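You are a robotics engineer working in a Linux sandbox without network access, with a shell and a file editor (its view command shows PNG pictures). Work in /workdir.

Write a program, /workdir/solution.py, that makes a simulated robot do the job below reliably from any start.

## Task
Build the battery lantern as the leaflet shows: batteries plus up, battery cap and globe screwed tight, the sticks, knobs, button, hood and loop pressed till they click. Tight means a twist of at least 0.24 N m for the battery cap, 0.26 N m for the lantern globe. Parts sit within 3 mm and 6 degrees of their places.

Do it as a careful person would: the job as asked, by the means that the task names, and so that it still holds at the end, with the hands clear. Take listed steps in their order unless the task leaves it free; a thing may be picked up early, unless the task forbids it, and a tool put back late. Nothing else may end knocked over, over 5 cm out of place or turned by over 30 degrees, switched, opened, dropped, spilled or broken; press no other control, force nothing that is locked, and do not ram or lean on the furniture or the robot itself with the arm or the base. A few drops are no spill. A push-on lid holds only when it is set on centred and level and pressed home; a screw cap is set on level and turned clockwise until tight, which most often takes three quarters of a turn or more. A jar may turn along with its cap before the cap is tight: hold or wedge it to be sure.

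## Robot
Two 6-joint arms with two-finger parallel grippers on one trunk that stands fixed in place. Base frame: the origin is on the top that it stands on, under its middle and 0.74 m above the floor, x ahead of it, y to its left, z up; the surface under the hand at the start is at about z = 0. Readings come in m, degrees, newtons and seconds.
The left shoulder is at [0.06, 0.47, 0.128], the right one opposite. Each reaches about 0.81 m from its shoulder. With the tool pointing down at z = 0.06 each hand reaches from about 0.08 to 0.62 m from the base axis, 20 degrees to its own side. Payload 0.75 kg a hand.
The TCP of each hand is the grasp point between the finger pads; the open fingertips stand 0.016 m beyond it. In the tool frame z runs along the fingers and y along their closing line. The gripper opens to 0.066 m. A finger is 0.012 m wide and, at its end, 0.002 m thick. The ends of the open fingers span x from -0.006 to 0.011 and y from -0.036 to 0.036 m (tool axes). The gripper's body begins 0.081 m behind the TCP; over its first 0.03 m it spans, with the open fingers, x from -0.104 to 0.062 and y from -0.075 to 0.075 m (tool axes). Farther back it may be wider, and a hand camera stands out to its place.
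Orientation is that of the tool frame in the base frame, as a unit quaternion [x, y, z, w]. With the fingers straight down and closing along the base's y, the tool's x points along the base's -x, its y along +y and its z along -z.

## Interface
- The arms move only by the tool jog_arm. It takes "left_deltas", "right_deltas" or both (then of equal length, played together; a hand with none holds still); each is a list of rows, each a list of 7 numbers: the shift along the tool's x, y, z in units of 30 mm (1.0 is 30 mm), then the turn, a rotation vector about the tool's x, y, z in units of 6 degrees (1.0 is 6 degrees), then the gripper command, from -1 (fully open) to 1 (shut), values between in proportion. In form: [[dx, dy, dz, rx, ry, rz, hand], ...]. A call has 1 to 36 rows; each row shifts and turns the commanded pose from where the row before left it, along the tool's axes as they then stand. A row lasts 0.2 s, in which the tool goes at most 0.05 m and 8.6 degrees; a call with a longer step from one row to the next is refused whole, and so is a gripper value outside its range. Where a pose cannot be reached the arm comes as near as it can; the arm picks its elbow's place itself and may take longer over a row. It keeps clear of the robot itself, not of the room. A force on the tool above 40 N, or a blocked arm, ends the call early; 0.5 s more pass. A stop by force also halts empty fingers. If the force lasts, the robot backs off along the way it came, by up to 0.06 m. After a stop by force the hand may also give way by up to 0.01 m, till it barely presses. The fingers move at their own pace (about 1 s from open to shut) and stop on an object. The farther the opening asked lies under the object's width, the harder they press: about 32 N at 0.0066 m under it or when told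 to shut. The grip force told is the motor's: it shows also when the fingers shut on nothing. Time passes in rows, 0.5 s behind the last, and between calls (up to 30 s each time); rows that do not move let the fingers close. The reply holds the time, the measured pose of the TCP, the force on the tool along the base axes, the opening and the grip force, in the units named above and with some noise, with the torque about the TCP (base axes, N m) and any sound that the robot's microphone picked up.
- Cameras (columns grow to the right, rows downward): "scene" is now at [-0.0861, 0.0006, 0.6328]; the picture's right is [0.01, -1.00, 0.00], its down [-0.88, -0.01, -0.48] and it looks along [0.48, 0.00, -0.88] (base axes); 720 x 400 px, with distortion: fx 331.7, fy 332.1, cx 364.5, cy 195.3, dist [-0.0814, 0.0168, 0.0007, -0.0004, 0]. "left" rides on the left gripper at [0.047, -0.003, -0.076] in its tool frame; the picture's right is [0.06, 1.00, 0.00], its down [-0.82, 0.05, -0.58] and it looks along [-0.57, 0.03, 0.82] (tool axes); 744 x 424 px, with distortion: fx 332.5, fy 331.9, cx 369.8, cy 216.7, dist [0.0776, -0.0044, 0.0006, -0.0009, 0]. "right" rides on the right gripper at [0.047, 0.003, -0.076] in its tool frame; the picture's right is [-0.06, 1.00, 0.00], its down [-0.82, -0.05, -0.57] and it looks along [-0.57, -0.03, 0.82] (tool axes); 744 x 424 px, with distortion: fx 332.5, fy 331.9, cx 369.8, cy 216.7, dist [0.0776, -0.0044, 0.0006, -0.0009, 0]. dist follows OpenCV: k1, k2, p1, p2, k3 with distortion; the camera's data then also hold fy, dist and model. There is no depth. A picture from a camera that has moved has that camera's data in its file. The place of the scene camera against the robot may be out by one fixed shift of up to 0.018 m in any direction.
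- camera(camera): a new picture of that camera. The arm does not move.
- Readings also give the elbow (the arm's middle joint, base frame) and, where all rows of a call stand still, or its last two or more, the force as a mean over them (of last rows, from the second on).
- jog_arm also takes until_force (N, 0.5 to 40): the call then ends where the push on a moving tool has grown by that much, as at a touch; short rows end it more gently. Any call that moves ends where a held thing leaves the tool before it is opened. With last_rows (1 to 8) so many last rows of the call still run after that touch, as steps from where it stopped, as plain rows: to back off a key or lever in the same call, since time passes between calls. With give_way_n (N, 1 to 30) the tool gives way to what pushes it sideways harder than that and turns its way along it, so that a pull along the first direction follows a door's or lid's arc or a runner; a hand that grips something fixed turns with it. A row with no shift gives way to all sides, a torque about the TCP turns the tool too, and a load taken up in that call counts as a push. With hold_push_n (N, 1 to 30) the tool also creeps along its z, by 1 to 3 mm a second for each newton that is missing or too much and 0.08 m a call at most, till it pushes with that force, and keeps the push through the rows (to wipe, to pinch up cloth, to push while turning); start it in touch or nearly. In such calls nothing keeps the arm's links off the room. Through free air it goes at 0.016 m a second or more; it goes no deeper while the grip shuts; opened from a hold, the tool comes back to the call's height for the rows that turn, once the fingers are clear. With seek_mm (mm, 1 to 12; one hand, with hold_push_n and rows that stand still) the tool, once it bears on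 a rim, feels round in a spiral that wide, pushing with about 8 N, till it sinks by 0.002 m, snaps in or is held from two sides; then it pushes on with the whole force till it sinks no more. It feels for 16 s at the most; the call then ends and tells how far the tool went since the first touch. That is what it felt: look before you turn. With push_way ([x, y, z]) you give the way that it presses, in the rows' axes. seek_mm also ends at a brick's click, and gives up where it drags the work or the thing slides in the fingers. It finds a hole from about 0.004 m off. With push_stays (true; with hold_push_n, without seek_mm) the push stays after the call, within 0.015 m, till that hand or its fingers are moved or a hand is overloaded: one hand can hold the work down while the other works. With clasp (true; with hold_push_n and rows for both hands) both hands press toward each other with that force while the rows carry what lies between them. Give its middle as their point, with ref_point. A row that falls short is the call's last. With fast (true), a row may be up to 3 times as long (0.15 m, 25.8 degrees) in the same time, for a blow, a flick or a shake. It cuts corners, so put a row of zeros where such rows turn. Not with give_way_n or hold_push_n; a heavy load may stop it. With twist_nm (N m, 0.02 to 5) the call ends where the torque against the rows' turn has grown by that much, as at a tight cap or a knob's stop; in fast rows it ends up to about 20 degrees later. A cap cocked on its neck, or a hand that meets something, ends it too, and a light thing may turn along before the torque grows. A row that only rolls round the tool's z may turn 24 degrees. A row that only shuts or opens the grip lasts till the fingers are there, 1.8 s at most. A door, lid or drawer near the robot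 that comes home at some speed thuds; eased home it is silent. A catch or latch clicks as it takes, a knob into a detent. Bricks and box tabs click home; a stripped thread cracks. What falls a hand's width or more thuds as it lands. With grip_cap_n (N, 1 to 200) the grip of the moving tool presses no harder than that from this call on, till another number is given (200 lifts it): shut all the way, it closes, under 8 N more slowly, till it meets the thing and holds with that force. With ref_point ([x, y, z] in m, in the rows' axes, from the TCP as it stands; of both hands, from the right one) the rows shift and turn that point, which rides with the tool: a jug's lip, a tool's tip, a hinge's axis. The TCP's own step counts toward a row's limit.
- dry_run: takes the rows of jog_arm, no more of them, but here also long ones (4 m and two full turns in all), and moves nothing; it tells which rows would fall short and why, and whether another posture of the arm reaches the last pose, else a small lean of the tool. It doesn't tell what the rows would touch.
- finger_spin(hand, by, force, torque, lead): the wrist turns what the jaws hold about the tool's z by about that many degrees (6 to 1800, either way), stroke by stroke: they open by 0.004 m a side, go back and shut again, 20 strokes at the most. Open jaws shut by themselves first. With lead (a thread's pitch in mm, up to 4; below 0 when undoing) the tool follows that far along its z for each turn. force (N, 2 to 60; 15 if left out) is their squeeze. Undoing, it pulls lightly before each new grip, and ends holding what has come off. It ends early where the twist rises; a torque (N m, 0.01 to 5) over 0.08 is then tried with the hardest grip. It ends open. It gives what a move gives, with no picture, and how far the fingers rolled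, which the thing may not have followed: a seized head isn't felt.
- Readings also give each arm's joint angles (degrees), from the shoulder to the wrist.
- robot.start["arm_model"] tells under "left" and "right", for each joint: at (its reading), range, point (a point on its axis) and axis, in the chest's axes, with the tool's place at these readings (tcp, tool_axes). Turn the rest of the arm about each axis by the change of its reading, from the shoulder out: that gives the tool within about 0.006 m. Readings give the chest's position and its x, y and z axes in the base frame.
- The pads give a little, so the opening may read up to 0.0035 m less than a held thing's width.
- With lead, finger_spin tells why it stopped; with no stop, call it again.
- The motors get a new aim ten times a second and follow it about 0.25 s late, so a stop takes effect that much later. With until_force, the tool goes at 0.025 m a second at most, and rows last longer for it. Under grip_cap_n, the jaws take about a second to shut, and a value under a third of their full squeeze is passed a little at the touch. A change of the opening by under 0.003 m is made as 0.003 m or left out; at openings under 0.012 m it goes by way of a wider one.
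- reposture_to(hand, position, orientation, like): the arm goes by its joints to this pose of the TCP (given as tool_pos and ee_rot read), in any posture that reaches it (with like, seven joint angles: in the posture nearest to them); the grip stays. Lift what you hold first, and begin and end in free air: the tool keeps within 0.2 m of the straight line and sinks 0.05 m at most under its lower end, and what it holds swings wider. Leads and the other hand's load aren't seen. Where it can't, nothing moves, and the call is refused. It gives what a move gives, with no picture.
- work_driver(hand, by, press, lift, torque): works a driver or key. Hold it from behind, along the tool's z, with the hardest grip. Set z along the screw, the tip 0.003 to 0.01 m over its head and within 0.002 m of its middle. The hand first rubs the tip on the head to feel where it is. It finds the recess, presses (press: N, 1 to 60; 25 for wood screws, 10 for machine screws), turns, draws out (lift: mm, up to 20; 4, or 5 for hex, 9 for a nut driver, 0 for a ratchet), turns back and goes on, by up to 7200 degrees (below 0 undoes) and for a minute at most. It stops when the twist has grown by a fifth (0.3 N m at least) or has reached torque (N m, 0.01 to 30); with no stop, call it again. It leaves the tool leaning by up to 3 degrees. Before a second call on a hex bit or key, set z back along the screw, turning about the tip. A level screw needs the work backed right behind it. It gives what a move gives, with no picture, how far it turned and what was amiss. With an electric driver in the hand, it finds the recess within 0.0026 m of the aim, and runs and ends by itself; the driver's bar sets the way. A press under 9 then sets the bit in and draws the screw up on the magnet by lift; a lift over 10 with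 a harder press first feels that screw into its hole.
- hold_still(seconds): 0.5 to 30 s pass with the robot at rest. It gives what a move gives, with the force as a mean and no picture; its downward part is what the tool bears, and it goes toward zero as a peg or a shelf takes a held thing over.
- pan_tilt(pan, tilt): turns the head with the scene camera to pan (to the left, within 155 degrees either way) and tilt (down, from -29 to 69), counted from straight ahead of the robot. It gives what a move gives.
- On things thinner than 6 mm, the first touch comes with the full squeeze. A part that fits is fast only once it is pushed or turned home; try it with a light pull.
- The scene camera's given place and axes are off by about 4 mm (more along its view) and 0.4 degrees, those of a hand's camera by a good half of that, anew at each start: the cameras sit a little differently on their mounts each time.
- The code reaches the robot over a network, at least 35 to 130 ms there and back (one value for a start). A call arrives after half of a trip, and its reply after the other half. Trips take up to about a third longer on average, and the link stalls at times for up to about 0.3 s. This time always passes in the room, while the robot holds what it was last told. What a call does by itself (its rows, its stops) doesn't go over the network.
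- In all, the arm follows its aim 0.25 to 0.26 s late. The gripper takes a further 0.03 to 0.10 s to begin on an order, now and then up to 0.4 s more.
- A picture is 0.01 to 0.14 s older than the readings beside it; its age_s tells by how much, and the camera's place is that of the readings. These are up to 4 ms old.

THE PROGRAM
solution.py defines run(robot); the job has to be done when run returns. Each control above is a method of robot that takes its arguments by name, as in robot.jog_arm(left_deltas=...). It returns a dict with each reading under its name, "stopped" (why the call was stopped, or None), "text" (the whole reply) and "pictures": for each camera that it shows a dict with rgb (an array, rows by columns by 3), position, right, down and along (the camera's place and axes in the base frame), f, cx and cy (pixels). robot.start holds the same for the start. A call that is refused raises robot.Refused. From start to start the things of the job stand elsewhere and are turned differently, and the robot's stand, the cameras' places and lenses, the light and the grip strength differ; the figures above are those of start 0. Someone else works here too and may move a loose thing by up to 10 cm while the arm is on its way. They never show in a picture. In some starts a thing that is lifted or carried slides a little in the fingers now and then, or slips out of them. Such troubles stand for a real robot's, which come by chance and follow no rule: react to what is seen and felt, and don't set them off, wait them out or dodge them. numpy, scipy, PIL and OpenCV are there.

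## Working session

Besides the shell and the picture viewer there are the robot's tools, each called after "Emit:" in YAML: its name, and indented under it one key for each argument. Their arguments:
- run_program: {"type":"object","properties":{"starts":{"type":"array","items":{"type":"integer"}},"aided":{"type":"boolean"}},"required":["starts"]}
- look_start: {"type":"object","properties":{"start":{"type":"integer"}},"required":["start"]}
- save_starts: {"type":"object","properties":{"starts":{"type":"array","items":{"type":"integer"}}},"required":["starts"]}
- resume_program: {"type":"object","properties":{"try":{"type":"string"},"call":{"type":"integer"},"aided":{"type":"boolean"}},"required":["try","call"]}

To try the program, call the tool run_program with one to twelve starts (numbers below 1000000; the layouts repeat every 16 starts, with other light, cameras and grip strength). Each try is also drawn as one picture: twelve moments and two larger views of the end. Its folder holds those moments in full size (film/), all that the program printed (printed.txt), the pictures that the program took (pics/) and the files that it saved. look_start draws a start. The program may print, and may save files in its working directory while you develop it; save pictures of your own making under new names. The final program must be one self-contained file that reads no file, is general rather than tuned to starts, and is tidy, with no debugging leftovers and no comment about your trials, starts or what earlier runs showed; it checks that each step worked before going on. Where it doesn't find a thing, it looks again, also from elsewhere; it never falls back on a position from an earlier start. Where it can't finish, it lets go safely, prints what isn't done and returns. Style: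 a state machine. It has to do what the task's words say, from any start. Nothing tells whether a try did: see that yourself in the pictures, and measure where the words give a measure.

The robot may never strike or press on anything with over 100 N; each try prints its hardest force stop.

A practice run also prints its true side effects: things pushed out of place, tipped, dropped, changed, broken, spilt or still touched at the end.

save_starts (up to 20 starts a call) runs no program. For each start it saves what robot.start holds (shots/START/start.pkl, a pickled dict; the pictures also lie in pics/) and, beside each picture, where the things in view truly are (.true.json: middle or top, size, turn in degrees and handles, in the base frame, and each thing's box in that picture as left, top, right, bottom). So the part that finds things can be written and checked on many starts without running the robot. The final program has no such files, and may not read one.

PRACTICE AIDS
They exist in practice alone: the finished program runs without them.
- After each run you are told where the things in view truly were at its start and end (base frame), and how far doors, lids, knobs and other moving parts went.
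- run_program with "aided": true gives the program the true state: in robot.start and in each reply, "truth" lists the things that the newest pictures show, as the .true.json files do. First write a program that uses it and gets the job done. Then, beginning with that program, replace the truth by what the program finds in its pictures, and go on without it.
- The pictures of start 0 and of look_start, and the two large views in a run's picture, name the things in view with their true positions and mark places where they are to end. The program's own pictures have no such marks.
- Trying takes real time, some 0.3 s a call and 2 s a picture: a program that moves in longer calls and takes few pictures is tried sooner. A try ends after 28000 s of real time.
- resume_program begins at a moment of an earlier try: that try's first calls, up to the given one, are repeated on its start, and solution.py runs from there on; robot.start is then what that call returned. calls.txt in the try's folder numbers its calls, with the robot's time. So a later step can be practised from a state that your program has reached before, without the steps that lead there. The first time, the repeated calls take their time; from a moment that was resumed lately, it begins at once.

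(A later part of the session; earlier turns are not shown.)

```bash
cd /workdir && ls && wc -l src/* && ls exp bak | head -100
```

```text
bak
build.py
ck.py
dev_vis.py
ds.py
ed.py
exp
kin.py
lg.sh
lib.py
m_foot.py
m_parts.py
p1.py
p2.py
p3.py
pics
runs
shots
solution.py
src
st.py
start0
t1.py
t10.py
t11.py
t12.py
t13.py
t2.py
t20.py
t21.py
t22.py
t23.py
t24.py
t25.py
t26.py
t27.py
t28.py
t29.py
t3.py
t30.py
t31.py
t32.py
t33.py
t34.py
t35.py
t36.py
t37.py
t38.py
t39.py
t4.py
t40.py
t41.py
t42.py
t43.py
t44.py
t45.py
t46.py
t47.py
t48.py
t49.py
t5.py
t50.py
t51.py
t52.py
t53.py
t54.py
t55.py
t56.py
t57.py
t6.py
t60.py
t61.py
t62.py
t63.py
t64.py
t65.py
t66.py
t67.py
t68.py
t69.py
t7.py
t8.py
t9.py
tmp
tools.py
v.py
vis.py
xlib.py
   350 src/a_geo.py
   226 src/b_models.py
    64 src/c_arm.py
   227 src/d_motion.py
   138 src/e_space.py
    62 src/f_calibrate.py
   195 src/g_detect.py
   266 src/h_scene.py
   214 src/i_plan.py
   613 src/j_job.py
  2355 total
bak:
s29
s31
s33
s34
s35
s36
s37
src_v1

exp:
base.py
dbg.py
e1.py
e2.py
e3.py
e4.py
e5.py
e6.py
e7.py
e8.py
refl.py
x1.py
x10.py
x11.py
x12.py
x2.py
x3.py
x4.py
x5.py
x6.py
x7.py
x8.py
x9.py
```

```bash
cd /workdir && cat src/j_job.py
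```

```text
# ---------------------------------------------------------------- the job

GAZES = [(0, 62), (35, 58), (-35, 58), (0, 45)]
STROKE = 240 * DEG
TIGHT_TWIST = 0.36
PUSHES = (7, 12, 18, 24, 30, 35)
CROWNS = {RING: (0.052, 0.008), HOOD: (0.016, 0.029), LOOP: (0.007, 0.012)}
PATIENCE = 10


def parking(arm):
    return arm.joints_for(pose(DOWN, [0.3, 0.52 * np.sign(arm.chain.shoulder[1]), 0.24]))


class Job:
    """The state machine: each state does its work, checks it and returns the next state."""

    def __init__(self, robot):
        self.link = Link(robot)
        self.arms = [Arm(self.link, side) for side in ("left", "right")]
        self.table = Table(self.arms)
        self.head_shift, self.gaze, self.scent = np.zeros(3), None, np.array([0.35, 0.1, 0])
        self.arm, self.step, self.seat, self.part, self.move = self.arms[0], None, None, None, None
        self.held = self.goal = self.lookout = None
        self.resume, self.setbacks, self.tries, self.clicks = self.start, 0, 0, 0
        self.sharpness, self.reviewed, self.tight, self.slipped = 0, False, False, False

    def run(self, state=None):
        state = state or self.start
        while state:
            trace(self, state)
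            try:
                state = state()
            except (Setback, self.link.robot.Refused, ValueError, IndexError) as setback:
                print(f"Setback in {state.__name__}: {setback}")
                self.setbacks += 1
                state = self.recover if self.setbacks < PATIENCE + 4 else None
        left = [step.kind.name for step in STEPS if len(self.table.has(step.kind)) < len(step.seats)]
        print("Not done: " + ", ".join(left) if left else "The lantern is built.")

    # ---- moves and looks that the states share

    @property
    def holding(self):
        return self.held is not None and self.arm.width > max(0.3 * self.step.kind.width, self.step.kind.width - 6 * MM)

    @property
    def clicked(self):
        return self.step.fastening == "click" and self.link.clicks > self.clicks

    def near_seat(self, point, reach):
        return np.linalg.norm((point - self.seat[:3, 3])[:2]) < reach

    def go(self, arm, joints):
        points = hand_points(max(arm.width, 0.033 * (1 - arm.grip)))
        if self.held is not None and arm is self.arm:
            points = np.vstack([points, apply(self.held, self.step.kind.points)])
        way = route(arm, joints, points, self.table.blocks())
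        if way is None:
            raise Setback("no clear way")
        arm.follow(way)

    def park(self, but=None):
        for arm in self.arms:
            if arm is not but and abs(arm.joints - parking(arm)).max() > 5 * DEG:
                self.go(arm, parking(arm))

    def head_view(self, gaze=GAZES[0]):
        if gaze != self.gaze:
            self.link.call("pan_tilt", pan=gaze[0], tilt=gaze[1])
            self.gaze = gaze
        view = self.link.view("scene")
        view.frame = shifted(view.frame, self.head_shift)
        return view

    def peer(self, arm, point, distance, near, solids=(), pitches=(-40, -25, -10, 5, 20)):
        """A hand's view of a point, from a roomy posture near the given one from which nothing hides it."""
        self.park(but=arm)
        tools = viewing_tools(arm, point, (distance, distance + 0.03), pitches, 18, 22 * DEG)
        joints = arm.joints_for(tools)
        costs = strain(arm, joints, hand_points(0.066), self.table.blocks()) + 3 * np.nan_to_num(((joints - near) ** 2).sum(1))
        best = [index for index in np.argsort(costs)[:24] if np.isfinite(costs[index])]
        probes = point + circle(0.008, 0, 6)
        best.sort(key=lambda index: costs[index] + 12 * hidden(probes, (tools[index] @ arm.mount)[:3, 3], solids).mean())
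        for index in best[:8]:
            if arm.reaches([raised(arm, joints[index], 0.14), joints[index]]):
                arm.grip = -1.0
                self.go(arm, joints[index])
                return arm.look()
        return None

    def see_held(self, view, widely=False):
        """Measures how the part sits in the fingers, if it shows about as plainly as before; returns how plainly."""
        kind, guess = self.step.kind, view.tool @ self.held
        fit = Fit(kind.shape, view, guess, grip_spread(view.tool, guess, 2, 3))
        if widely and fit.quality < max(kind.sharpness, 0.85 * self.sharpness):
            pads = apply(view.tool, PAD)
            tilted = [pose(turn(view.tool[:3, 1] * angle * DEG), pads) @ shifted(guess, -pads) for angle in range(-24, 25, 8)]
            fits = [Fit(kind.shape, view, frame, grip_spread(view.tool, frame, 6, 6), search=20) for frame in tilted]
            fit = max([fit] + [other for other in fits if other.quality > fit.quality + 0.1], key=lambda fit: fit.quality)
        note("held", fit.quality, fit.count, show(change_between(inverse(view.tool) @ fit.frame, self.held)), self.arm.width)
        if fit.quality > (0.3 if widely else 0.72 * self.sharpness):
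            self.held = inverse(view.tool) @ fit.frame
        return fit.quality

    def see_seat(self, view, with_part=False):
        """Where the seat is in this view, by the lantern as far as it is built, and if wanted by the part that sits on it."""
        shape, screens = self.table.lantern_shape(self.seat), view.screens
        if with_part:
            shape.join(self.step.kind.shape, inverse(self.seat) @ self.part.frame)
        view.screens = screens + self.table.solids(self.part if with_part else None)
        view.screens += [] if self.held is None else self.step.kind.shape.placed(view.tool @ self.held)
        fit = Fit(shape, view, self.seat, spread([1.8, 1.8, 0.3], 0.25), scales=(6, 4, 3, 2, 1.5, 1, 1))
        note("seat", fit.quality, fit.count, show(change_between(fit.frame, self.seat)), np.sqrt(np.diag(fit.covariance))[:3] * 1e3)
        if fit.quality < 0.34 and fit.count > 100:
            moved = Fit(shape, view, self.seat, spread([12, 12, 2], [2, 2, 6]), search=70, scales=(8, 8, 6, 5, 4, 3, 2, 1.5, 1, 1))
            note("moved", moved.quality, moved.count, show(change_between(moved.frame, self.seat)))
            change = change_between(moved.frame, self.seat) * [1, 1, 0, 0, 0, 1]
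            if moved.quality > max(0.34, fit.quality + 0.12) and np.linalg.norm(change * [1, 1, 1, 1, 1, 0.06]) > 5 * MM:
                self.table.foot, self.seat = nudged(self.seat, change) @ inverse(self.seat) @ self.table.foot, nudged(self.seat, change)
                raise Setback("the lantern has moved")
        view.screens = screens
        return fit.frame if fit.quality > 0.25 else self.seat

    def see_fitted(self, view):
        """The part's frame relative to its seat, or None if it is not seen there."""
        step, kind, seat = self.step, self.step.kind, self.see_seat(view)
        view.screens = view.screens + self.table.lantern_shape(seat).placed(seat)
        turns = spins(24)[:8] if kind is CAP else spins(18)[:9] if kind is LOOP else spins(1)
        levels = [[pose(None, UP * height) @ spin for height in heights for spin in turns]
                  for heights in ({0, step.proud}, {step.proud / 2, step.proud, step.clear})]
        cocked = spins(8 * (kind in (RING, REFLECTOR, HOOD))).reshape(-1, 4, 4) @ pose(turn([0, 15 * DEG, 0]), [3 * MM, 0, 0.7 * step.clear])
        fit = None
        for guesses, covariance in ((levels[0], spread([1.5, 1.5, 2], [1.5, 1.5, 10])), (levels[1] + list(cocked), spread(4, [7, 7, 10]))):
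            if fit is None or fit.quality < kind.sharpness:
                fits = [Fit(kind.shape, view, seat @ guess, covariance, scales=(6, 4, 3, 2, 1, 1)) for guess in guesses]
                fit = max([other for other in fits if fit is None or other.quality > fit.quality + 0.1], key=lambda fit: fit.quality, default=fit)
        note("measured", fit.quality, fit.count, show(change_between(fit.frame, seat)))
        return inverse(seat) @ fit.frame if fit.quality > kind.sharpness * (1.05 if self.slipped else 0.8) and fit.count > 20 else None

    def place_of(self, height):
        """The tool's frame that holds the part at a height over its seat."""
        return shifted(self.goal, UP * height)

    def miss(self, goal, point):
        """How far a point of the tool is beside and over the place that it has in a goal frame."""
        shift = apply(self.arm.tool, point) - apply(goal, point)
        return np.linalg.norm(shift[:2]), shift[2]

    def bear_down(self, goal, point, forces=PUSHES):
        """Presses harder and harder until the part clicks or the hand strays, and then eases off without pulling."""
        for force in forces:
            aside, over = self.miss(goal, point)
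            if self.clicked or aside > 4.5 * MM or over < -(3 + force / 6) * MM or not self.arm.press(shifted(goal, UP * over), -force * UP, point):
                break
            note("push", force, show(change_between(self.arm.tool @ pose(None, point), goal @ pose(None, point))), self.arm.read("force"))
        self.arm.press(self.arm.tool, -2 * UP, point)

    def hover(self, tools, opening, height, twist=0):
        """Brings the better arm to a height over one of some tool frames, given relative to the seat, from which it can also
        twist about the seat; returns that frame as seen from there."""
        blocks, ends = self.table.blocks(self.part), np.array([self.seat @ pose(turn(UP * angle)) @ tools for angle in (0, twist)])
        costs = np.array([efforts(arm, ends, opening, blocks, height).max(0) + 2 * (arm is not self.arm) for arm in self.arms])
        if not np.isfinite(costs.min()):
            raise Setback(f"no hand can stand over the {self.step.kind.name}")
        side, index = np.unravel_index(costs.argmin(), costs.shape)
        arm = self.arm = self.arms[side]
        self.park(but=arm)
        arm.open_to(0.066)
        self.go(arm, arm.joints_for(shifted(self.seat @ tools[index], UP * height)))
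        tool = self.see_seat(arm.look(), with_part=True) @ tools[index]
        arm.settle(shifted(tool, UP * height), 1.2 * MM, 4 * MM, tries=3)
        return tool

    def let_go(self, width, top):
        """Opens the fingers and lifts their tips over a height, and on until they have room to open all the way."""
        arm, self.held = self.arm, None
        arm.open_to(width)
        skin = apply(arm.tool, np.vstack([hand_points(opening) for opening in np.linspace(width, 0.066, 4)]))
        lifts = max(top - skin[:, 2].min(), 0) + np.arange(0.012, 0.08, 0.004)
        spare = clearance(skin + lifts[:, None, None] * UP, self.table.blocks(self.part)).min(1)
        arm.rise(lifts[np.minimum(spare, 0.008).argmax()])

    # ---- getting ready

    def start(self):
        for arm in self.arms:
            arm.grip = -1.0
            arm.follow([raised(arm, arm.joints, 0.24, 0.3)])
            arm.untangle(parking(arm))
            arm.follow([parking(arm)])
        return self.find_foot

    def find_foot(self):
        for gaze in GAZES:
            view = self.head_view(gaze)
            for found in Chart(view, body_screens(self.arms)).candidates(FOOT)[:1]:
                fit = Fit(FOOT.shape, view, found.frame, spread(10, [0.4, 0.4, 3]), scales=(3, 2, 1.5, 1, 1))
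                if found.score > 0.45 and fit.quality > 0.4:
                    self.head_shift = self.head_shift - UP * fit.frame[2, 3]
                    self.table.foot = pose(turn(UP * heading(fit.frame[:3, 0])), fit.frame[:3, 3] * [1, 1, 0])
                    view = self.head_view()
                    self.table.furnish(view)
                    self.table.survey(view)
                    self.resume = self.calibrate
                    return self.calibrate
        raise Setback("the lantern's foot is not in view")

    def calibrate(self):
        foot, sightings = self.table.foot, {arm: [] for arm in self.arms}
        for arm, seen in sightings.items():
            self.arm, views = arm, []
            postures = calibration_postures(arm, foot, self.table.blocks())
            for joints in postures:
                self.go(arm, joints)
                views.append(arm.look())
                fit = Fit(FOOT.shape, views[-1], foot, spread(10, 3), search=80 if len(seen) < 3 else 25, scales=(8, 6, 5, 4, 3, 2, 1.5, 1, 1))
                if fit.quality > 0.45:
                    seen.append((views[-1].motors, inverse(views[-1].frame) @ fit.frame))
                if len(views) in (1, len(postures)):
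                    fit_mount(arm, views)
                foot = fit_flaws(sightings, foot)
            self.park()
            note("calibrated", len(seen), arm.flaws / DEG, foot[:3, 3])
            if len(seen) < 4:
                raise Setback("the hand's camera does not find the foot")
        shift = (foot - self.table.foot)[:3, 3]
        self.head_shift = self.head_shift + shift
        self.table.shift(shift)
        self.table.foot, self.resume = foot, self.survey
        return self.choose

    def choose(self):
        self.step = next((step for step in STEPS if len(self.table.has(step.kind)) < len(step.seats)), None)
        if self.step is None:
            return self.finish
        self.seat, self.part, self.setbacks = next_seat(self.table, self.step), None, 0
        return self.survey

    # ---- finding and taking a part

    def wanted(self):
        """The loose part of the step's kind that has given the least trouble."""
        return min((part for part in self.table.loose if part.kind is self.step.kind),
                   key=lambda part: part.troubles - part.score, default=None)

    def survey(self):
        self.park()
        self.table.survey(self.head_view())
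        return self.inspect if self.wanted() else self.search

    def search(self):
        """Looks for a part that the head does not see: with the head turned, then with the hands."""
        table = self.table
        for gaze in GAZES[1:3]:
            chart = table.chart(self.head_view(gaze))
            chart.crop()
            table.track(chart, np.inf)
            table.discover(chart, table.phantoms, 0.55)
            if self.wanted():
                return self.inspect
        spots = [np.array([x, y, 0]) for x in (0.06, 0.22, 0.38, 0.54) for y in np.linspace(-0.5, 0.5, 6)] + [table.foot[:3, 3]]
        for spot in [self.scent] + sorted(spots, key=lambda spot: np.linalg.norm(spot - self.scent)):
            self.arm = table.nearest_arm(spot)
            near = self.arm.joints_for(pose(DOWN, [0.3, spot[1], 0.2])) + [0, 0, 0, 0, 0, (0, 1.5, -1.5)[self.setbacks % 3]]
            view = self.peer(self.arm, spot, 0.28, near, table.screens())
            if view:
                chart = table.chart(view, self.arm, middle=spot, half=(0.3, 0.3))
                chart.crop()
                table.track(chart, np.inf)
                table.discover(chart, [part for part in table.phantoms if part.troubles > 1], 0.5)
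                if self.setbacks and not self.wanted():
                    table.hunt(self.step.kind, view, self.arm, spot)
< truncated lines 275-355 >
...part)
        arm.rise(0.035)
        self.lookout, self.sharpness, self.tries = arm.joints, 0, 0
        self.clicks, self.tight, self.slipped = self.link.clicks, False, False
        return self.review

    def review(self):
        """Sees how the part sits in the fingers, against the plain table."""
        self.reviewed = self.sharpness > 0
        if self.reviewed:
            self.go(self.arm, self.lookout)
        self.sharpness = self.see_held(self.arm.look(), widely=True)
        if not self.holding:
            raise Setback(f"the {self.step.kind.name} is not in the fingers")
        if self.sharpness < self.step.kind.sharpness - 0.3 and self.move.stop is None:
            raise Setback(f"the {self.step.kind.name} does not sit in the fingers as it should")
        return self.aim if self.move.stop is None else self.put_down

    def laying_tool(self):
        """A tool frame that leaves the held part on the bare table: in a usual rest if that can be, else leaning, else in any rest."""
        arm, kind, blocks = self.arm, self.step.kind, self.table.blocks()
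        usual = list(table_rests(kind, free_spots(self.table, self.part, [arm.tool[:3, 3]])))
        usual[:0] = [] if self.move.stop is None else [self.move.stop[None]]
        roomy = free_spots(self.table, self.part, [home_ground(arm)], 4)
        others = [np.concatenate([pose(None, spot) @ kind.placings(rest) for spot in roomy]) for rest, _ in kind.rests]
        tipping = [(lean, gap, others[:1]) for lean, gap in ((30, 0), (40, 0), (50, 8), (54, 27)) if kind is REFLECTOR]
        for lean, gap, choices in [(0, 0, usual), (0, 4, usual), (8, 0, usual), (20, 4, usual), *tipping, (0, 0, others), (20, 4, others), (45, 10, others)]:
            for rests in choices:
                tools = pose(None, UP * gap * MM) @ np.vstack([laying_tools(kind, self.held, rests, way * DEG) for way in {lean, -lean}])
                costs = efforts(arm, tools, kind.opening, blocks, 0.03, 0.45) + whims(self.part.moves, len(tools))
                for index in np.argsort(costs)[:4]:
                    if np.isfinite(costs[index]) and arm.reaches(arm.joints_for(np.array([shifted(tools[index], UP * 0.03), tools[index]]))):
                        note("laying", lean, gap, costs[index], (tools[index] @ self.held)[2, 2])
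                        return tools[index]
        raise Setback(f"no place to put the {kind.name} down")

    def put_down(self):
        """Leaves the held part on the table, for a new grip."""
        arm, part, tool = self.arm, self.part, self.laying_tool()
        self.go(arm, arm.joints_for(shifted(tool, UP * 0.022)))
        if arm.lower(shifted(tool, UP * 5 * MM), stride=9 * MM):
            arm.lower(shifted(tool, -UP * 1.5 * MM))
        part.frame, part.moves, part.troubles, part.score = tool @ self.held, part.moves + 1, 0, 1
        part.frame = settled(part)
        note("put down", show(change_between(arm.tool, tool)), part.middle)
        self.table.loose.append(part)
        self.let_go(part.kind.opening, apply(part.frame, part.kind.points)[:, 2].max())
        self.setbacks += part.moves > 5
        return self.survey if self.setbacks < PATIENCE else self.finish

    # ---- fitting it

    def aim(self):
        """Brings the part over its seat and measures both in one picture."""
        arm, step, blocks = self.arm, self.step, self.table.blocks()
        for leans in ((0,), (-3, 3)):
            tools = np.vstack([self.seat @ step.turns @ pose(turn(self.held[1, :3] * lean * DEG)) @ inverse(self.held) for lean in leans])
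            costs = efforts(arm, pose(None, UP * step.proud) @ tools, step.opening, blocks, step.clear - step.proud + 0.012, 0.3)
            if np.isfinite(costs.min()):
                break
        else:
            raise Setback(f"the {step.kind.name} cannot be set on in this grip")
        self.goal, planned = tools[costs.argmin()], self.held
        posts = np.array([shifted(self.place_of(step.clear + 0.012), self.goal[:3, 1] * side * step.peek) for side in (-1, 1)])
        post = posts[efforts(arm, posts, arm.width, blocks, 0, 1).argmin()]
        self.go(arm, arm.joints_for(post))
        arm.settle(post, 2 * MM, 2 * MM, tries=2)
        view = arm.look()
        if self.see_held(view) < 0.72 * self.sharpness and not self.reviewed:
            return self.review
        target = self.see_seat(view) @ inverse(self.seat) @ self.goal @ planned
        self.goal = follower(self.goal @ self.held, target) @ self.goal
        if step.peek:
            arm.slide(self.place_of(step.clear + 0.012))
        return self.hook if step.fastening == "hook" else self.insert

    def insert(self):
        """Lowers the part into its seat; where it meets a rim, it is lifted and tried again, and at last it feels its way."""
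        arm, step, bottom = self.arm, self.step, self.held[:3, 3]
        for feeling in (False, False, step.kind is not STICK or self.tries > 0):
            arm.slide(self.place_of(step.clear + 4.5 * MM))
            arm.settle(self.place_of(step.clear + 4.5 * MM), 0.7 * MM, 2 * MM, bottom, tries=3)
            note("over seat", show(change_between(arm.tool @ self.held, self.goal @ self.held)), arm.droop / DEG)
            stages = ((step.clear - 3 * MM, 2.5 * MM), (step.home + 4 * MM, 8 * MM), (step.proud - 1.5 * MM, 2.5 * MM))
            if not all(arm.lower(self.place_of(height), bottom, stride) for height, stride in stages):
                if feeling and self.miss(self.goal, bottom)[1] > step.home:
                    arm.seek(7)
                    arm.lower(self.place_of(step.proud - 1.5 * MM), bottom)
            note("set on", feeling, show(change_between(arm.tool @ self.held, self.goal @ self.held)), arm.read("force"))
            aside, over = self.miss(self.goal, bottom)
            if aside < 3.5 * MM and over < step.home or self.clicked:
                return self.push if step.fastening == "click" and step.kind is not LOOP else self.release
        return self.back_off

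    def back_off(self):
        """Lifts the part out again, for a new look at it."""
        self.arm.rise(max(self.step.clear + 0.012 - self.miss(self.goal, self.held[:3, 3])[1], 0.005))
        self.tries += 1
        if self.tries > 2:
            raise Setback(f"the {self.step.kind.name} does not go in")
        return self.review

    def hook(self):
        """Hooks the ring's low, far side over the neck, draws it up to the neck, and lowers and levels it there."""
        arm, middle, away = self.arm, self.held[:3, 3], -unit(self.goal[:3, 1] * [1, 1, 0])
        tool = self.place_of(self.step.clear)
        arm.slide(shifted(tool, UP * 8 * MM + away * 2 * MM))
        arm.settle(shifted(tool, UP * 8 * MM + away * 2 * MM), point=middle)
        arm.slide(shifted(tool, -UP * 2 * MM + away * 2 * MM), touching=True)
        for sink in np.arange(3, 12, 1.5) * MM:
            arm.press(shifted(tool, -UP * sink), -2 * UP - 1.5 * away, middle)
            shift = apply(arm.tool, middle) - apply(tool, middle)
            note("hooked", show(change_between(arm.tool @ self.held, self.goal @ self.held)), arm.read("force"))
            if shift[2] > -6 * MM and shift @ away > 0.7 * MM:
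                note("drawn again")
                arm.press(tool, -2.5 * away, middle)
            elif shift[2] < -6 * MM or arm.read("force")[2] > 5:
                break
        pads = apply(arm.tool, PAD)
        level = pose(turn(np.cross(away, UP) * 4 * DEG), pads + 0.8 * MM * away) @ shifted(arm.tool, -pads)
        arm.slide(shifted(level, UP * 0.8 * MM), touching=True)
        arm.lower(shifted(level, UP * 0.3 * MM), stride=1.5 * MM)
        note("levelled", show(change_between(arm.tool @ self.held, self.goal @ self.held)), arm.read("force"))
        return self.release

    def push(self):
        """Presses the part home in the fingers. One that neither clicks nor slides in them is not in its seat."""
        self.bear_down(self.goal, self.held[:3, 3])
        aside, over = self.miss(self.goal, self.held[:3, 3])
        note("eased", aside * 1e3, over * 1e3, self.arm.read("force"))
        return self.release if self.clicked or aside < 4.5 * MM and (over < 0 or self.tries > 0) else self.back_off

    def release(self):
        step, self.resume = self.step, self.presume
        self.let_go(step.opening, self.seat[2, 3] + step.proud + step.kind.height)
        return self.presume

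    def presume(self):
        """Takes the part to be on its seat, until a look shows otherwise."""
        self.part.frame, self.tries, self.resume = shifted(self.seat, UP * self.step.proud), 0, self.examine
        self.table.loose = [part for part in self.table.loose if part is not self.part] + [self.part]
        return self.examine

    def examine(self):
        """Sees how the part sits on the lantern, if need be also from the side, and what it still needs."""
        arm, step, kind = self.arm, self.step, self.step.kind
        arm.open_to(0.066)
        for sideways in (False, True):
            view = self.peer(arm, apply(self.seat, kind.middle), 0.15 + kind.height / 3, arm.joints, pitches=(-10, -25)) if sideways else arm.look()
            seen = self.see_fitted(view) if view else None
            if seen is not None:
                self.part.frame = self.seat @ seen
                aside, over, lean = np.linalg.norm(seen[:2, 3]), seen[2, 3], lean_of(seen)
                done = step.fastening in ("drop", "hook") or self.tight or self.tries > 2
                if done and aside < 3 * MM and over < 4 * MM and lean < 6 * DEG:
                    return self.record
                if aside < 3.5 * MM and over < step.home + 2 * MM and self.tries <= 2 and not self.clicked and (sideways or not done):
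                    self.tries += 1
                    return self.screw if step.fastening == "screw" else self.poke
            if self.clicked:
                return self.record
        if seen is None:
            self.table.loose.remove(self.part)
        self.resume, self.scent = self.survey, self.seat[:3, 3] * [1, 1, 0]
        raise Setback(f"the {kind.name} is not in its seat")

    def poke(self):
        """Presses the part home with the fingertips. The loop is first turned across the foot, and the fingertips are lifted off it
        before they open wide, lest they drag the lantern."""
        step, kind = self.step, self.step.kind
        opening, crown = CROWNS.get(kind, (0, kind.height))
        sitting = inverse(self.seat) @ self.part.frame
        over, yaw = max(sitting[2, 3], step.proud), (heading(sitting[:3, 0]) + np.pi / 2) % np.pi - np.pi / 2
        pitches = np.arange(-40, 41, 10) if kind is LOOP else np.arange(-20, 21, 10)
        leans = [pose(lean, UP * crown - lean @ TIPS) for lean in about(1, pitches * DEG) @ DOWN]
        turns = pose(turn(UP * yaw)) @ spins(4)[1::2] if kind is LOOP else spins(24)
        height = over + kind.height - crown + 0.014
        tool = self.hover((turns[:, None] @ leans).reshape(-1, 4, 4), max(opening, 0.012), height, -yaw * (kind is LOOP))
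        arm = self.arm
        arm.open_to(opening + 0.02 * (kind is LOOP))
        arm.lower(shifted(tool, UP * (over + 4 * MM)), TIPS, 6 * MM)
        if kind is LOOP:
            arm.open_to(opening)
            tool = pose(turn(-UP * yaw), apply(tool, TIPS)) @ shifted(tool, -apply(tool, TIPS))
            arm.slide(shifted(tool, UP * (over + 4 * MM)))
        if not arm.lower(shifted(tool, -UP * 4 * MM), TIPS) and self.miss(tool, TIPS)[1] < over + 5 * MM:
            if kind is LOOP:
                arm.open_to(0)
            self.bear_down(tool, TIPS, PUSHES if step.fastening == "click" else PUSHES[:1])
        note("poked", show(change_between(arm.tool, tool)))
        if kind is LOOP:
            arm.open_to(opening + 1.5 * MM)
            arm.rise(6 * MM)
        self.let_go(opening + 0.02 * (kind is LOOP), self.seat[2, 3] + over + kind.height)
        return self.examine

    def screw(self):
        """Runs the part down its thread in long strokes and then twists it tight, with the hand set on its axis for each go."""
        step, turned, stops, free = self.step, 0, 0, True
        over = step.proud if self.tries == 1 else np.clip(self.part.frame[2, 3] - self.seat[2, 3], 0, step.proud)
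        tool = self.hover(spins(24) @ pose(DOWN, UP * (step.kind.height - 0.014 + over)), 0.066, 0.038)
        arm = self.arm
        arm.slide(tool)
        while stops < 2 and turned < 1600 * DEG:
            joints = arm.joints_for(shifted(tool, -UP * min(LEAD * turned / (2 * np.pi), over)))
            joints[5] = -STROKE / 2 * free
            arm.follow([joints])
            arm.settle(arm.chain.forward(joints), tries=4)
            if free:
                free = arm.twirl(STROKE) and turned < 3 * STROKE
                turned += arm.joints[5] - joints[5]
                note("twirl", (arm.joints[5] - joints[5]) / DEG, show(change_between(arm.tool, tool)), arm.read("torque"))
            else:
                reply = self.link.call("finger_spin", hand=arm.side, by=200, lead=LEAD / MM, torque=TIGHT_TWIST)
                note("spin", reply["fingers rolled"], reply["strokes"], show(change_between(arm.tool, tool)), arm.width)
                arm.forget()
                arm.open_to(0.066)
                turned += reply["fingers rolled"] * DEG
                stops = stops + 1 if "twist" in reply["text"] else 0
        self.tight = stops == 2
        self.let_go(0.066, self.seat[2, 3] + step.kind.height)
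        return self.examine

    def record(self):
        """Counts the part as fitted."""
        part, fastening = self.part, self.step.fastening
        if fastening == "click" and not self.clicked or fastening == "screw" and not self.tight:
            print(f"The {part.kind.name} is in its seat, but it was not felt to {'click' if fastening == 'click' else 'tighten'}.")
        spin = heading((inverse(self.seat) @ part.frame)[:3, 0]) if part.kind is CAP else 0
        part.frame = inverse(self.table.foot) @ self.seat @ pose(turn(UP * spin))
        self.table.loose.remove(part)
        self.table.fitted.append(part)
        self.resume = self.survey
        return self.choose

    # ---- endings

    def recover(self):
        """Gets the hand free and, if it still holds a part, leaves that on the table."""
        arm = self.arm
        if self.holding:
            arm.rise(0.03)
            self.move.stop = None
            return self.put_down
        if self.held is not None:
            self.held, self.slipped, self.scent = None, True, arm.tool[:3, 3] * [1, 1, 0]
            self.resume = self.presume if self.near_seat(self.scent, 0.07) else self.survey
        arm.open_to(min(arm.width + 0.008, 0.066))
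        arm.rise(0.05)
        arm.untangle(parking(arm))
        return self.resume if self.setbacks < PATIENCE else self.finish

    def finish(self):
        self.park()
        return None


def run(robot):
    Job(robot).run()
```

```bash
cd /workdir && sed -n 270,360p src/j_job.py; cat src/c_arm.py src/d_motion.py
```

```text
                chart.crop()
                table.track(chart, np.inf)
                table.discover(chart, [part for part in table.phantoms if part.troubles > 1], 0.5)
                if self.setbacks and not self.wanted():
                    table.hunt(self.step.kind, view, self.arm, spot)
                if self.wanted():
                    return self.inspect
        self.resume = self.presume if self.part and self.near_seat(self.scent, 0.07) else self.survey
        raise Setback(f"no {self.step.kind.name} is to be seen")

    def inspect(self):
        """Looks at the part from close by, with the arm that is likely to take it."""
        part = self.part = self.wanted()
        guesses = moves(self.table, self.step, part, self.seat, 1)
        self.arm = guesses[0].arm if guesses else self.table.nearest_arm(part.middle)
        near = self.arm.joints_for(part.frame @ guesses[0].grasp) if guesses else self.arm.joints
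        solids = self.table.solids(part) + self.table.screens()
        for _ in range(2):
            view = self.peer(self.arm, part.middle, 0.15 + part.kind.height / 3, near, solids)
            if view and self.table.confirm(part, view, self.arm, fallen=self.setbacks > 0 or part.moves > 0):
                return self.plan
            near = near + [0, 0, 0, 0, 0, -1.6 * np.sign(near[5])]
        note("not there", part.kind.name, part.middle, part.score)
        self.table.reject(part)
        return self.survey

    def plan(self):
        """Picks a way to the seat or, where there is none or it keeps failing, a way out of the place where the part is."""
        table, part = self.table, self.part
        planners = [lambda table, part: moves(table, self.step, part, self.seat), makeshifts, shoves]
        for move in (move for planner in planners[::-1 if part.troubles % 4 == 3 else 1] for move in planner(table, part)):
            grasp = part.frame @ move.grasp
            inward = unit((move.arm.chain.shoulder - grasp[:3, 3]) * [1, 1, 0])
            if move.arm.reaches(move.arm.joints_for(np.array([shifted(grasp, shift) for shift in (UP * 0.05, 0, inward * 8 * MM - UP * 5 * MM)]))):
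                self.move, self.arm = move, move.arm
                note("plan", move.arm.side, "pitch", np.arctan2(move.grasp[2, 0], -move.grasp[2, 2]) / DEG, "open", move.opening, "at", part.middle, part.lying, None if move.stop is None else move.stop[:3, 3], move.stroke)
                self.park(but=self.arm)
                return self.approach
        part.troubles += 1
        raise Setback(f"no way to take the {part.kind.name}")

    def approach(self):
        """Brings the fingers down to the part, after a last look from right over it."""
        arm, part, kind = self.arm, self.part, self.step.kind
        opening, tool = self.move.opening, part.frame @ self.move.grasp
        self.resume = self.presume if self.near_seat(part.middle, 0.012) else self.survey
        over = apply(part.frame, kind.points)[:, 2].max() - apply(tool, hand_points(opening))[:, 2].min() + 0.01
        arm.grip = 1 - opening / 0.033
        self.go(arm, arm.joints_for(shifted(tool, UP * over)))
        arm.settle(shifted(tool, UP * over), 1.5 * MM, 3 * MM, tries=2)
        view = arm.look()
        view.screens += self.table.solids(part)
        fit = max((Fit(kind.shape, view, part.frame, resting_spread(part, 3), search=reach) for reach in (0, 25)), key=lambda fit: fit.quality)
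        note("hover", fit.quality, fit.count, show(change_between(fit.frame, part.frame)), fit.frame[:3, 3] * 1e3)
        part.troubles += 1
        if fit.quality < kind.sharpness - 0.17 and fit.count > 15:
            raise Setback(f"the {kind.name} is no longer there")
        tool, part.frame = follower(part.frame, fit.frame) @ tool, fit.frame if kind is BATTERY else right_way_round(kind, fit.frame, view)
        if part.frame[:3, 2] @ fit.frame[:3, 2] < 0:
            return self.plan
        arm.settle(shifted(tool, UP * over), 2 * MM, 4 * MM, tries=2)
        if not arm.lower(shifted(tool, UP * 2 * MM), stride=10 * MM) and arm.tool[2, 3] > tool[2, 3] + 4 * MM:
            raise Setback("something is in the fingers' way")
        arm.settle(tool, 1 * MM, 1.2 * MM, tries=3)
        note("at grasp", show(change_between(arm.tool, tool)), arm.droop / DEG)
        return self.take if self.move.stroke is None else self.shove

    def shove(self):
        arm, part = self.arm, self.part
        arm.slide(shifted(arm.tool, self.move.stroke), 0.1, touching=True)
        note("shoved", arm.tool[:3, 3], arm.read("force"))
        part.frame, part.troubles = shifted(part.frame, unit(self.move.stroke) * SHOVE), 0
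        arm.slide(shifted(arm.tool, -unit(self.move.stroke) * 4 * MM), touching=True)
        arm.rise(0.05)
        self.setbacks += 1
        return self.survey if self.setbacks < PATIENCE else self.finish

    def take(self):
        arm, part, kind = self.arm, self.part, self.step.kind
        arm.open_to(0)
        note("width", arm.width)
        if abs(arm.width + 1.2 * MM - kind.width) > min(3 * MM, 0.6 * kind.width):
            self.let_go(self.move.opening, apply(part.frame, kind.points)[:, 2].max())
            raise Setback(f"the fingers missed the {kind.name}")
        self.held, self.resume = clamped(kind, inverse(arm.tool) @ part.frame), self.survey
        self.table.loose.remove(part)
        arm.rise(0.035)
        self.lookout, self.sharpness, self.tries = arm.joints, 0, 0
        self.clicks, self.tight, self.slipped = self.link.clicks, False, False
        return self.review


# ---------------------------------------------------------------- the arms

def about(axis, angles):
    """Rotations about the y (1) or z (2) axis by an array of angles."""
    first, second = (2, 0) if axis == 1 else (0, 1)
    result = np.zeros(np.shape(angles) + (3, 3))
    result[..., axis, axis] = 1
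    result[..., first, first] = result[..., second, second] = np.cos(angles)
    result[..., second, first], result[..., first, second] = np.sin(angles), -np.sin(angles)
    return result


class Chain:
    """The kinematics of one arm. Joints: waist, shoulder, elbow, forearm roll, wrist pitch, wrist roll."""

    def __init__(self, start, side):
        model = start["arm_model"][side]
        points = np.array(model["point"]) + start["chest position"]
        self.shoulder, elbow, wrist = points[1], points[3], points[5]
        tool = np.array(model["tcp"]) + start["chest position"]
        self.upper, self.fore, self.hand = (np.linalg.norm(b - a) for a, b in
                                            ((self.shoulder, elbow), (elbow, wrist), (wrist, tool)))
        outward = np.cross(model["axis"][1], UP)
        self.crook = np.arctan2((elbow - self.shoulder) @ outward, elbow[2] - self.shoulder[2]) - model["at"][1] * DEG
        self.limits = np.array(model["range"])[[0, 1, 3, 4, 5, 6]] * DEG
        self.senses = np.where([1, 0, 0, 1, 0, 1], np.sign(model["axis"][0][2]), 1)

    def links(self, joints):
        """Elbow, wrist and the tool's frame for an array of joint angles."""
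        q = np.moveaxis(np.asarray(joints), -1, 0)
        waist = about(2, q[0])
        elbow = self.shoulder + self.upper * (waist @ about(1, q[1] + self.crook))[..., 2]
        forearm = waist @ about(1, q[1] + q[2])
        wrist = elbow + self.fore * forearm[..., 2]
        tool = np.zeros(q.shape[1:] + (4, 4))
        tool[..., :3, :3] = forearm @ about(2, q[3]) @ about(1, q[4]) @ about(2, q[5])
        tool[..., :3, 3], tool[..., 3, 3] = wrist + self.hand * tool[..., :3, 2], 1
        return elbow, wrist, tool

    def forward(self, joints):
        return self.links(joints)[2]

    def backward(self, tools):
        """Joint angles for an array of tool frames; nan where the arm is too short."""
        reach = tools[..., :3, 3] - self.hand * tools[..., :3, 2] - self.shoulder
        distance = np.linalg.norm(reach, axis=-1)
        cosine = (distance ** 2 - self.upper ** 2 - self.fore ** 2) / (2 * self.upper * self.fore)
        bend = np.arccos(np.where(abs(cosine) < 1.02, np.clip(cosine, -1, 1), np.nan))
        waist = np.arctan2(reach[..., 1], reach[..., 0])
        lean = np.arccos(reach[..., 2] / distance) - np.arctan2(self.fore * np.sin(bend), self.upper + self.fore * np.cos(bend))
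        rest = np.swapaxes(about(2, waist) @ about(1, lean + bend), -1, -2) @ tools[..., :3, :3]
        return np.stack([waist, lean - self.crook, bend + self.crook, np.arctan2(rest[..., 1, 2], rest[..., 0, 2]),
                         np.arccos(np.clip(rest[..., 2, 2], -1, 1)), np.arctan2(rest[..., 2, 1], -rest[..., 2, 0])], -1)

    def jacobian(self, joints):
        here = self.forward(joints)
        return np.array([change_between(self.forward(joints + step * 1e-6), here) for step in np.eye(6)]).T / 1e-6

    def weight(self, joints):
        """The lever of the arm's own weight about each joint, in metres."""
        elbow, wrist, tool = self.links(np.asarray(joints)[..., None, :] + np.eye(7, 6, -1) * 1e-6)
        heights = (elbow[..., 2] + wrist[..., 2] + tool[..., 2, 3]) / 2
        return (heights[..., :1] - heights[..., 1:]) / 1e-6

class Setback(Exception):
    """Something did not go as planned."""


class Overload(Setback):
    """The force on the tool, or a blocked arm, has ended a move."""


class Link:
    """The robot's controls, with the newest readings and the number of clicks heard, less those that came undone."""

    def __init__(self, robot):
        self.robot, self.state, self.clicks = robot, robot.start, 0

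    def call(self, control, **arguments):
        self.state = getattr(self.robot, control)(**arguments)
        for sound in re.findall("snap|click|pop", " ".join(re.findall("heard:.*", self.state["text"]))):
            self.clicks += -1 if sound == "pop" else 1
        return self.state

    def view(self, camera):
        return View(self.robot.camera(camera=camera)["pictures"][camera])


class Arm:
    """One arm with soft joints. Motor angles are as read; joint angles and tool frames are the true ones, as far as the
    flaws are known: an offset for each joint, and the sag of shoulder, elbow and wrist under the arm's weight.
    """

    PLAY = np.array([0.22, 0.65, 0.45, 0.15, 0.15, 0.3]) * DEG
    DROOP = np.array([0, 0.4, -0.2, 0, 0.1, 0]) * DEG
    FINE = np.array([0.05, 0.12, 0.12, 0.1, 0.1, 0.3]) * DEG
    STIFFNESS = np.array([92, 330, 260, 49, 86, 30])

    def __init__(self, link, side):
        self.link, self.side = link, side
        self.chain = Chain(link.state, side)
        self.flaws = np.zeros(9)
        self.mount = self.told_mount = inverse(self.read_tool) @ View(link.state["pictures"][side]).frame
        self.pictures = 1
        self.grip = 1 - self.width / 0.033
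        self.forget()

    def read(self, name):
        return np.array(self.link.state[f"{self.side}_{name}"], float)

    @property
    def width(self):
        return min(float(self.read("width")), 0.066)

    @property
    def read_tool(self):
        return pose(Rotation.from_quat(self.read("ee_rot")).as_matrix(), self.read("tool_pos"))

    @property
    def motors(self):
        return self.chain.backward(self.read_tool)

    @property
    def joints(self):
        return self.motors + self.bend(self.motors, self.flaws)

    @property
    def tool(self):
        return self.chain.forward(self.joints)

    def bend(self, motors, flaws):
        return flaws[:6] + self.chain.weight(motors) * np.r_[0, flaws[6:9], flaws[8], 0]

    def tool_at(self, motors, flaws):
        return self.chain.forward(motors + self.bend(motors, flaws))

    def motors_for(self, joints):
        return joints - self.bend(joints - self.flaws[:6], self.flaws)

    def joints_for(self, tools):
        return self.chain.backward(tools)

    def look(self):
        """A picture of the hand's camera, placed by the calibrated arm and screened by its fingers."""
        view = self.link.view(self.side)
        self.pictures += 1
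        self.told_mount = nudged(self.told_mount, change_between(inverse(self.read_tool) @ view.frame, self.told_mount) / self.pictures)
        view.motors = self.chain.backward(view.frame @ inverse(self.told_mount))
        view.tool = self.tool_at(view.motors, self.flaws)
        view.frame, view.screens = view.tool @ self.mount, finger_screens(self.width, view.tool)
        return view

    def forget(self):
        """Takes the command to be where the arm is."""
        self.aim, self.droop = self.motors, self.DROOP.copy()

    def jog(self, rows, **options):
        """Sends rows; tells whether the command went all the way."""
        reply = self.link.call("jog_arm", **{f"{self.side}_deltas": rows}, **options)
        short = "out of reach" in reply["text"]
        if reply["stopped"] or short:
            self.forget()
        if reply["stopped"]:
            raise (Setback if "left the tool" in reply["stopped"] else Overload)(reply["stopped"])
        return not short

    def rows(self, aims, pace):
        """The rows that lead the command through the given motor angles."""
        passed = [self.aim]
        for aim in aims:
            frames = self.chain.forward(np.linspace(passed[-1], aim, 9))
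            steps = np.array([change_between(after, before) for before, after in zip(frames, frames[1:])])
            count = 8 * (np.linalg.norm(steps.reshape(8, 2, 3), axis=2) / [0.047, 8.2 * DEG]).max() / pace
            passed += list(np.linspace(passed[-1], aim, max(1, int(np.ceil(count))) + 1)[1:])
        frames = self.chain.forward(np.array(passed))
        steps = [inverse(before) @ after for before, after in zip(frames, frames[1:])]
        return [[*(step[:3, 3] / 0.03).tolist(), *(turn_of(step[:3, :3]) / (6 * DEG)).tolist(), self.grip] for step in steps]

    def reaches(self, path):
        """Whether the robot would follow the way through some joint angles."""
        reply = self.link.robot.dry_run(**{f"{self.side}_deltas": self.rows(self.motors_for(np.array(path)), 3)[:36]})
        return not any("fall short" in name for name in reply)

    def send(self, aims, pace, **options):
        """Leads the command through motor angles; tells whether it got there."""
        rows = self.rows(aims, pace)
        if not all(self.jog(rows[first:first + 36], **options) for first in range(0, len(rows), 36)):
            return False
        self.aim = aims[-1]
        return True

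    def follow(self, path, pace=1.0, learn=0.7):
        """Goes through joint angles, leading each joint by its play, and rests in the middle of the play."""
        if np.isnan(path).any():
            raise Setback("the way leads out of reach")
        goal, aims, ways = self.motors, [], np.zeros(6)
        for motors in self.motors_for(np.array(path)):
            moving = abs(motors - goal) > self.FINE
            ways, goal = np.where(moving, np.sign(motors - goal), ways), np.where(moving, motors, goal)
            aims.append(goal + ways * self.PLAY - self.droop)
        if self.send(aims + [aims[-1], goal - self.droop], pace):
            self.droop += learn * (self.motors - goal)
            if abs(self.droop - self.DROOP).max() > 2.5 * DEG:
                note("rebased", self.droop / DEG)
                self.aim, self.droop = self.aim + self.droop - self.DROOP, self.DROOP.copy()

    def line(self, goal, step=0.015):
        """Joint angles along the straight way to a tool frame."""
        here = self.tool
        change = change_between(goal, here)
        count = int(np.linalg.norm(change[:3]) / step + np.linalg.norm(change[3:]) / 0.15) + 1
        return self.joints_for(np.array([nudged(here, change * (index + 1) / count) for index in range(count)]))

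    def slide(self, goal, pace=0.5, touching=False):
        self.follow(self.line(goal), pace, 0 if touching else 0.7)

    def rise(self, height):
        """Goes straight up, as far as that keeps the elbow bent."""
        goal = shifted(self.tool, UP * height)
        for _ in range(3):
            path = self.line(goal, 0.008)
            path = path[path[:, 2] > self.chain.crook + 12 * DEG]
            if len(path):
                self.follow(path, 0.5)
            if not len(path) or self.tool[2, 3] > self.chain.forward(path[-1])[2, 3] - 6 * MM:
                return
            note("rise short", (goal[2, 3] - self.tool[2, 3]) * 1e3)

    def settle(self, goal, across=0.8 * MM, along=1.5 * MM, point=PAD, tries=6):
        """Corrects the tool's place until a point of the tool is near enough to where it should be."""
        for _ in range(tries):
            miss = apply(self.tool, point) - apply(goal, point)
            if np.linalg.norm(miss[:2]) < across and abs(miss[2]) < along:
                return
            self.follow([self.joints_for(goal)])

    def lower(self, goal, point=PAD, stride=2.5 * MM):
        """Goes down to a tool frame in strides, each aimed anew; tells whether it got there without meeting anything."""
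        free, stalls = self.read("force")[2], 0
        height = apply(self.tool, point)[2] - apply(goal, point)[2]
        while height > 0.7 * MM and stalls < 3:
            droop = self.droop.copy()
            self.follow([self.joints_for(shifted(goal, UP * max(height - stride, 0)))])
            before, height = height, apply(self.tool, point)[2] - apply(goal, point)[2]
            stalls = stalls + 1 if before - height < 0.4 * MM else 0
            note("   v", show(change_between(self.tool @ pose(None, point), goal @ pose(None, point)))[:3], self.read("force"))
            if self.read("force")[2] > free + 3.5:
                self.droop = droop
                return False
        return stalls < 3

    def seek(self, force):
        """Feels round for a hole under the held part, and pushes it in."""
        self.link.call("jog_arm", **{f"{self.side}_deltas": [[0] * 6 + [self.grip]] * 3}, hold_push_n=force, seek_mm=4,
                       push_way=(-self.read_tool[2, :3]).tolist())
        self.forget()

    def untangle(self, joints):
        """Goes to a posture by the robot's own means if the elbow or the wrist has folded over."""
        if abs(np.delete(self.read("joint angles"), 2) * self.chain.senses * DEG - self.motors).max() > 8 * DEG:
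            tool, like = self.chain.forward(joints), np.insert(joints * self.chain.senses / DEG, 2, 0)
            note("untangle", self.read("joint angles"), self.motors / DEG)
            self.link.call("reposture_to", hand=self.side, position=tool[:3, 3].tolist(), like=like.tolist(),
                           orientation=Rotation.from_matrix(tool[:3, :3]).as_quat().tolist())
            self.forget()

    def open_to(self, width, **options):
        self.grip = float(np.clip(1 - width / 0.033, -1, 1))
        self.jog([[0] * 6 + [self.grip]], **options)

    def twirl(self, angle):
        """Takes a screw top lightly, runs it down its thread by an angle and lets go; tells whether it turned freely."""
        sunk = self.joints_for(shifted(self.tool, -UP * LEAD * angle / (2 * np.pi)))
        try:
            self.open_to(0, grip_cap_n=7.5)
            return self.send([self.aim + sunk - self.joints + [0, 0, 0, 0, 0, angle]], 1, twist_nm=0.1)
        except Overload:
            return False
        finally:
            self.open_to(0.066, grip_cap_n=200)

    def press(self, goal, force, point=PAD):
        """Aims so far beyond a tool frame that the joints' springs give a force at a point; tells whether the robot bore it."""
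        joints = self.joints_for(goal)
        torques = self.chain.jacobian(joints).T @ np.r_[force, np.cross(goal[:3, :3] @ point, force)]
        wind = torques / self.STIFFNESS
        try:
            return self.send([self.motors_for(joints) + wind + np.clip(2 * wind, -self.PLAY, self.PLAY) - self.droop] * 2, 0.15)
        except Overload:
            return False
```

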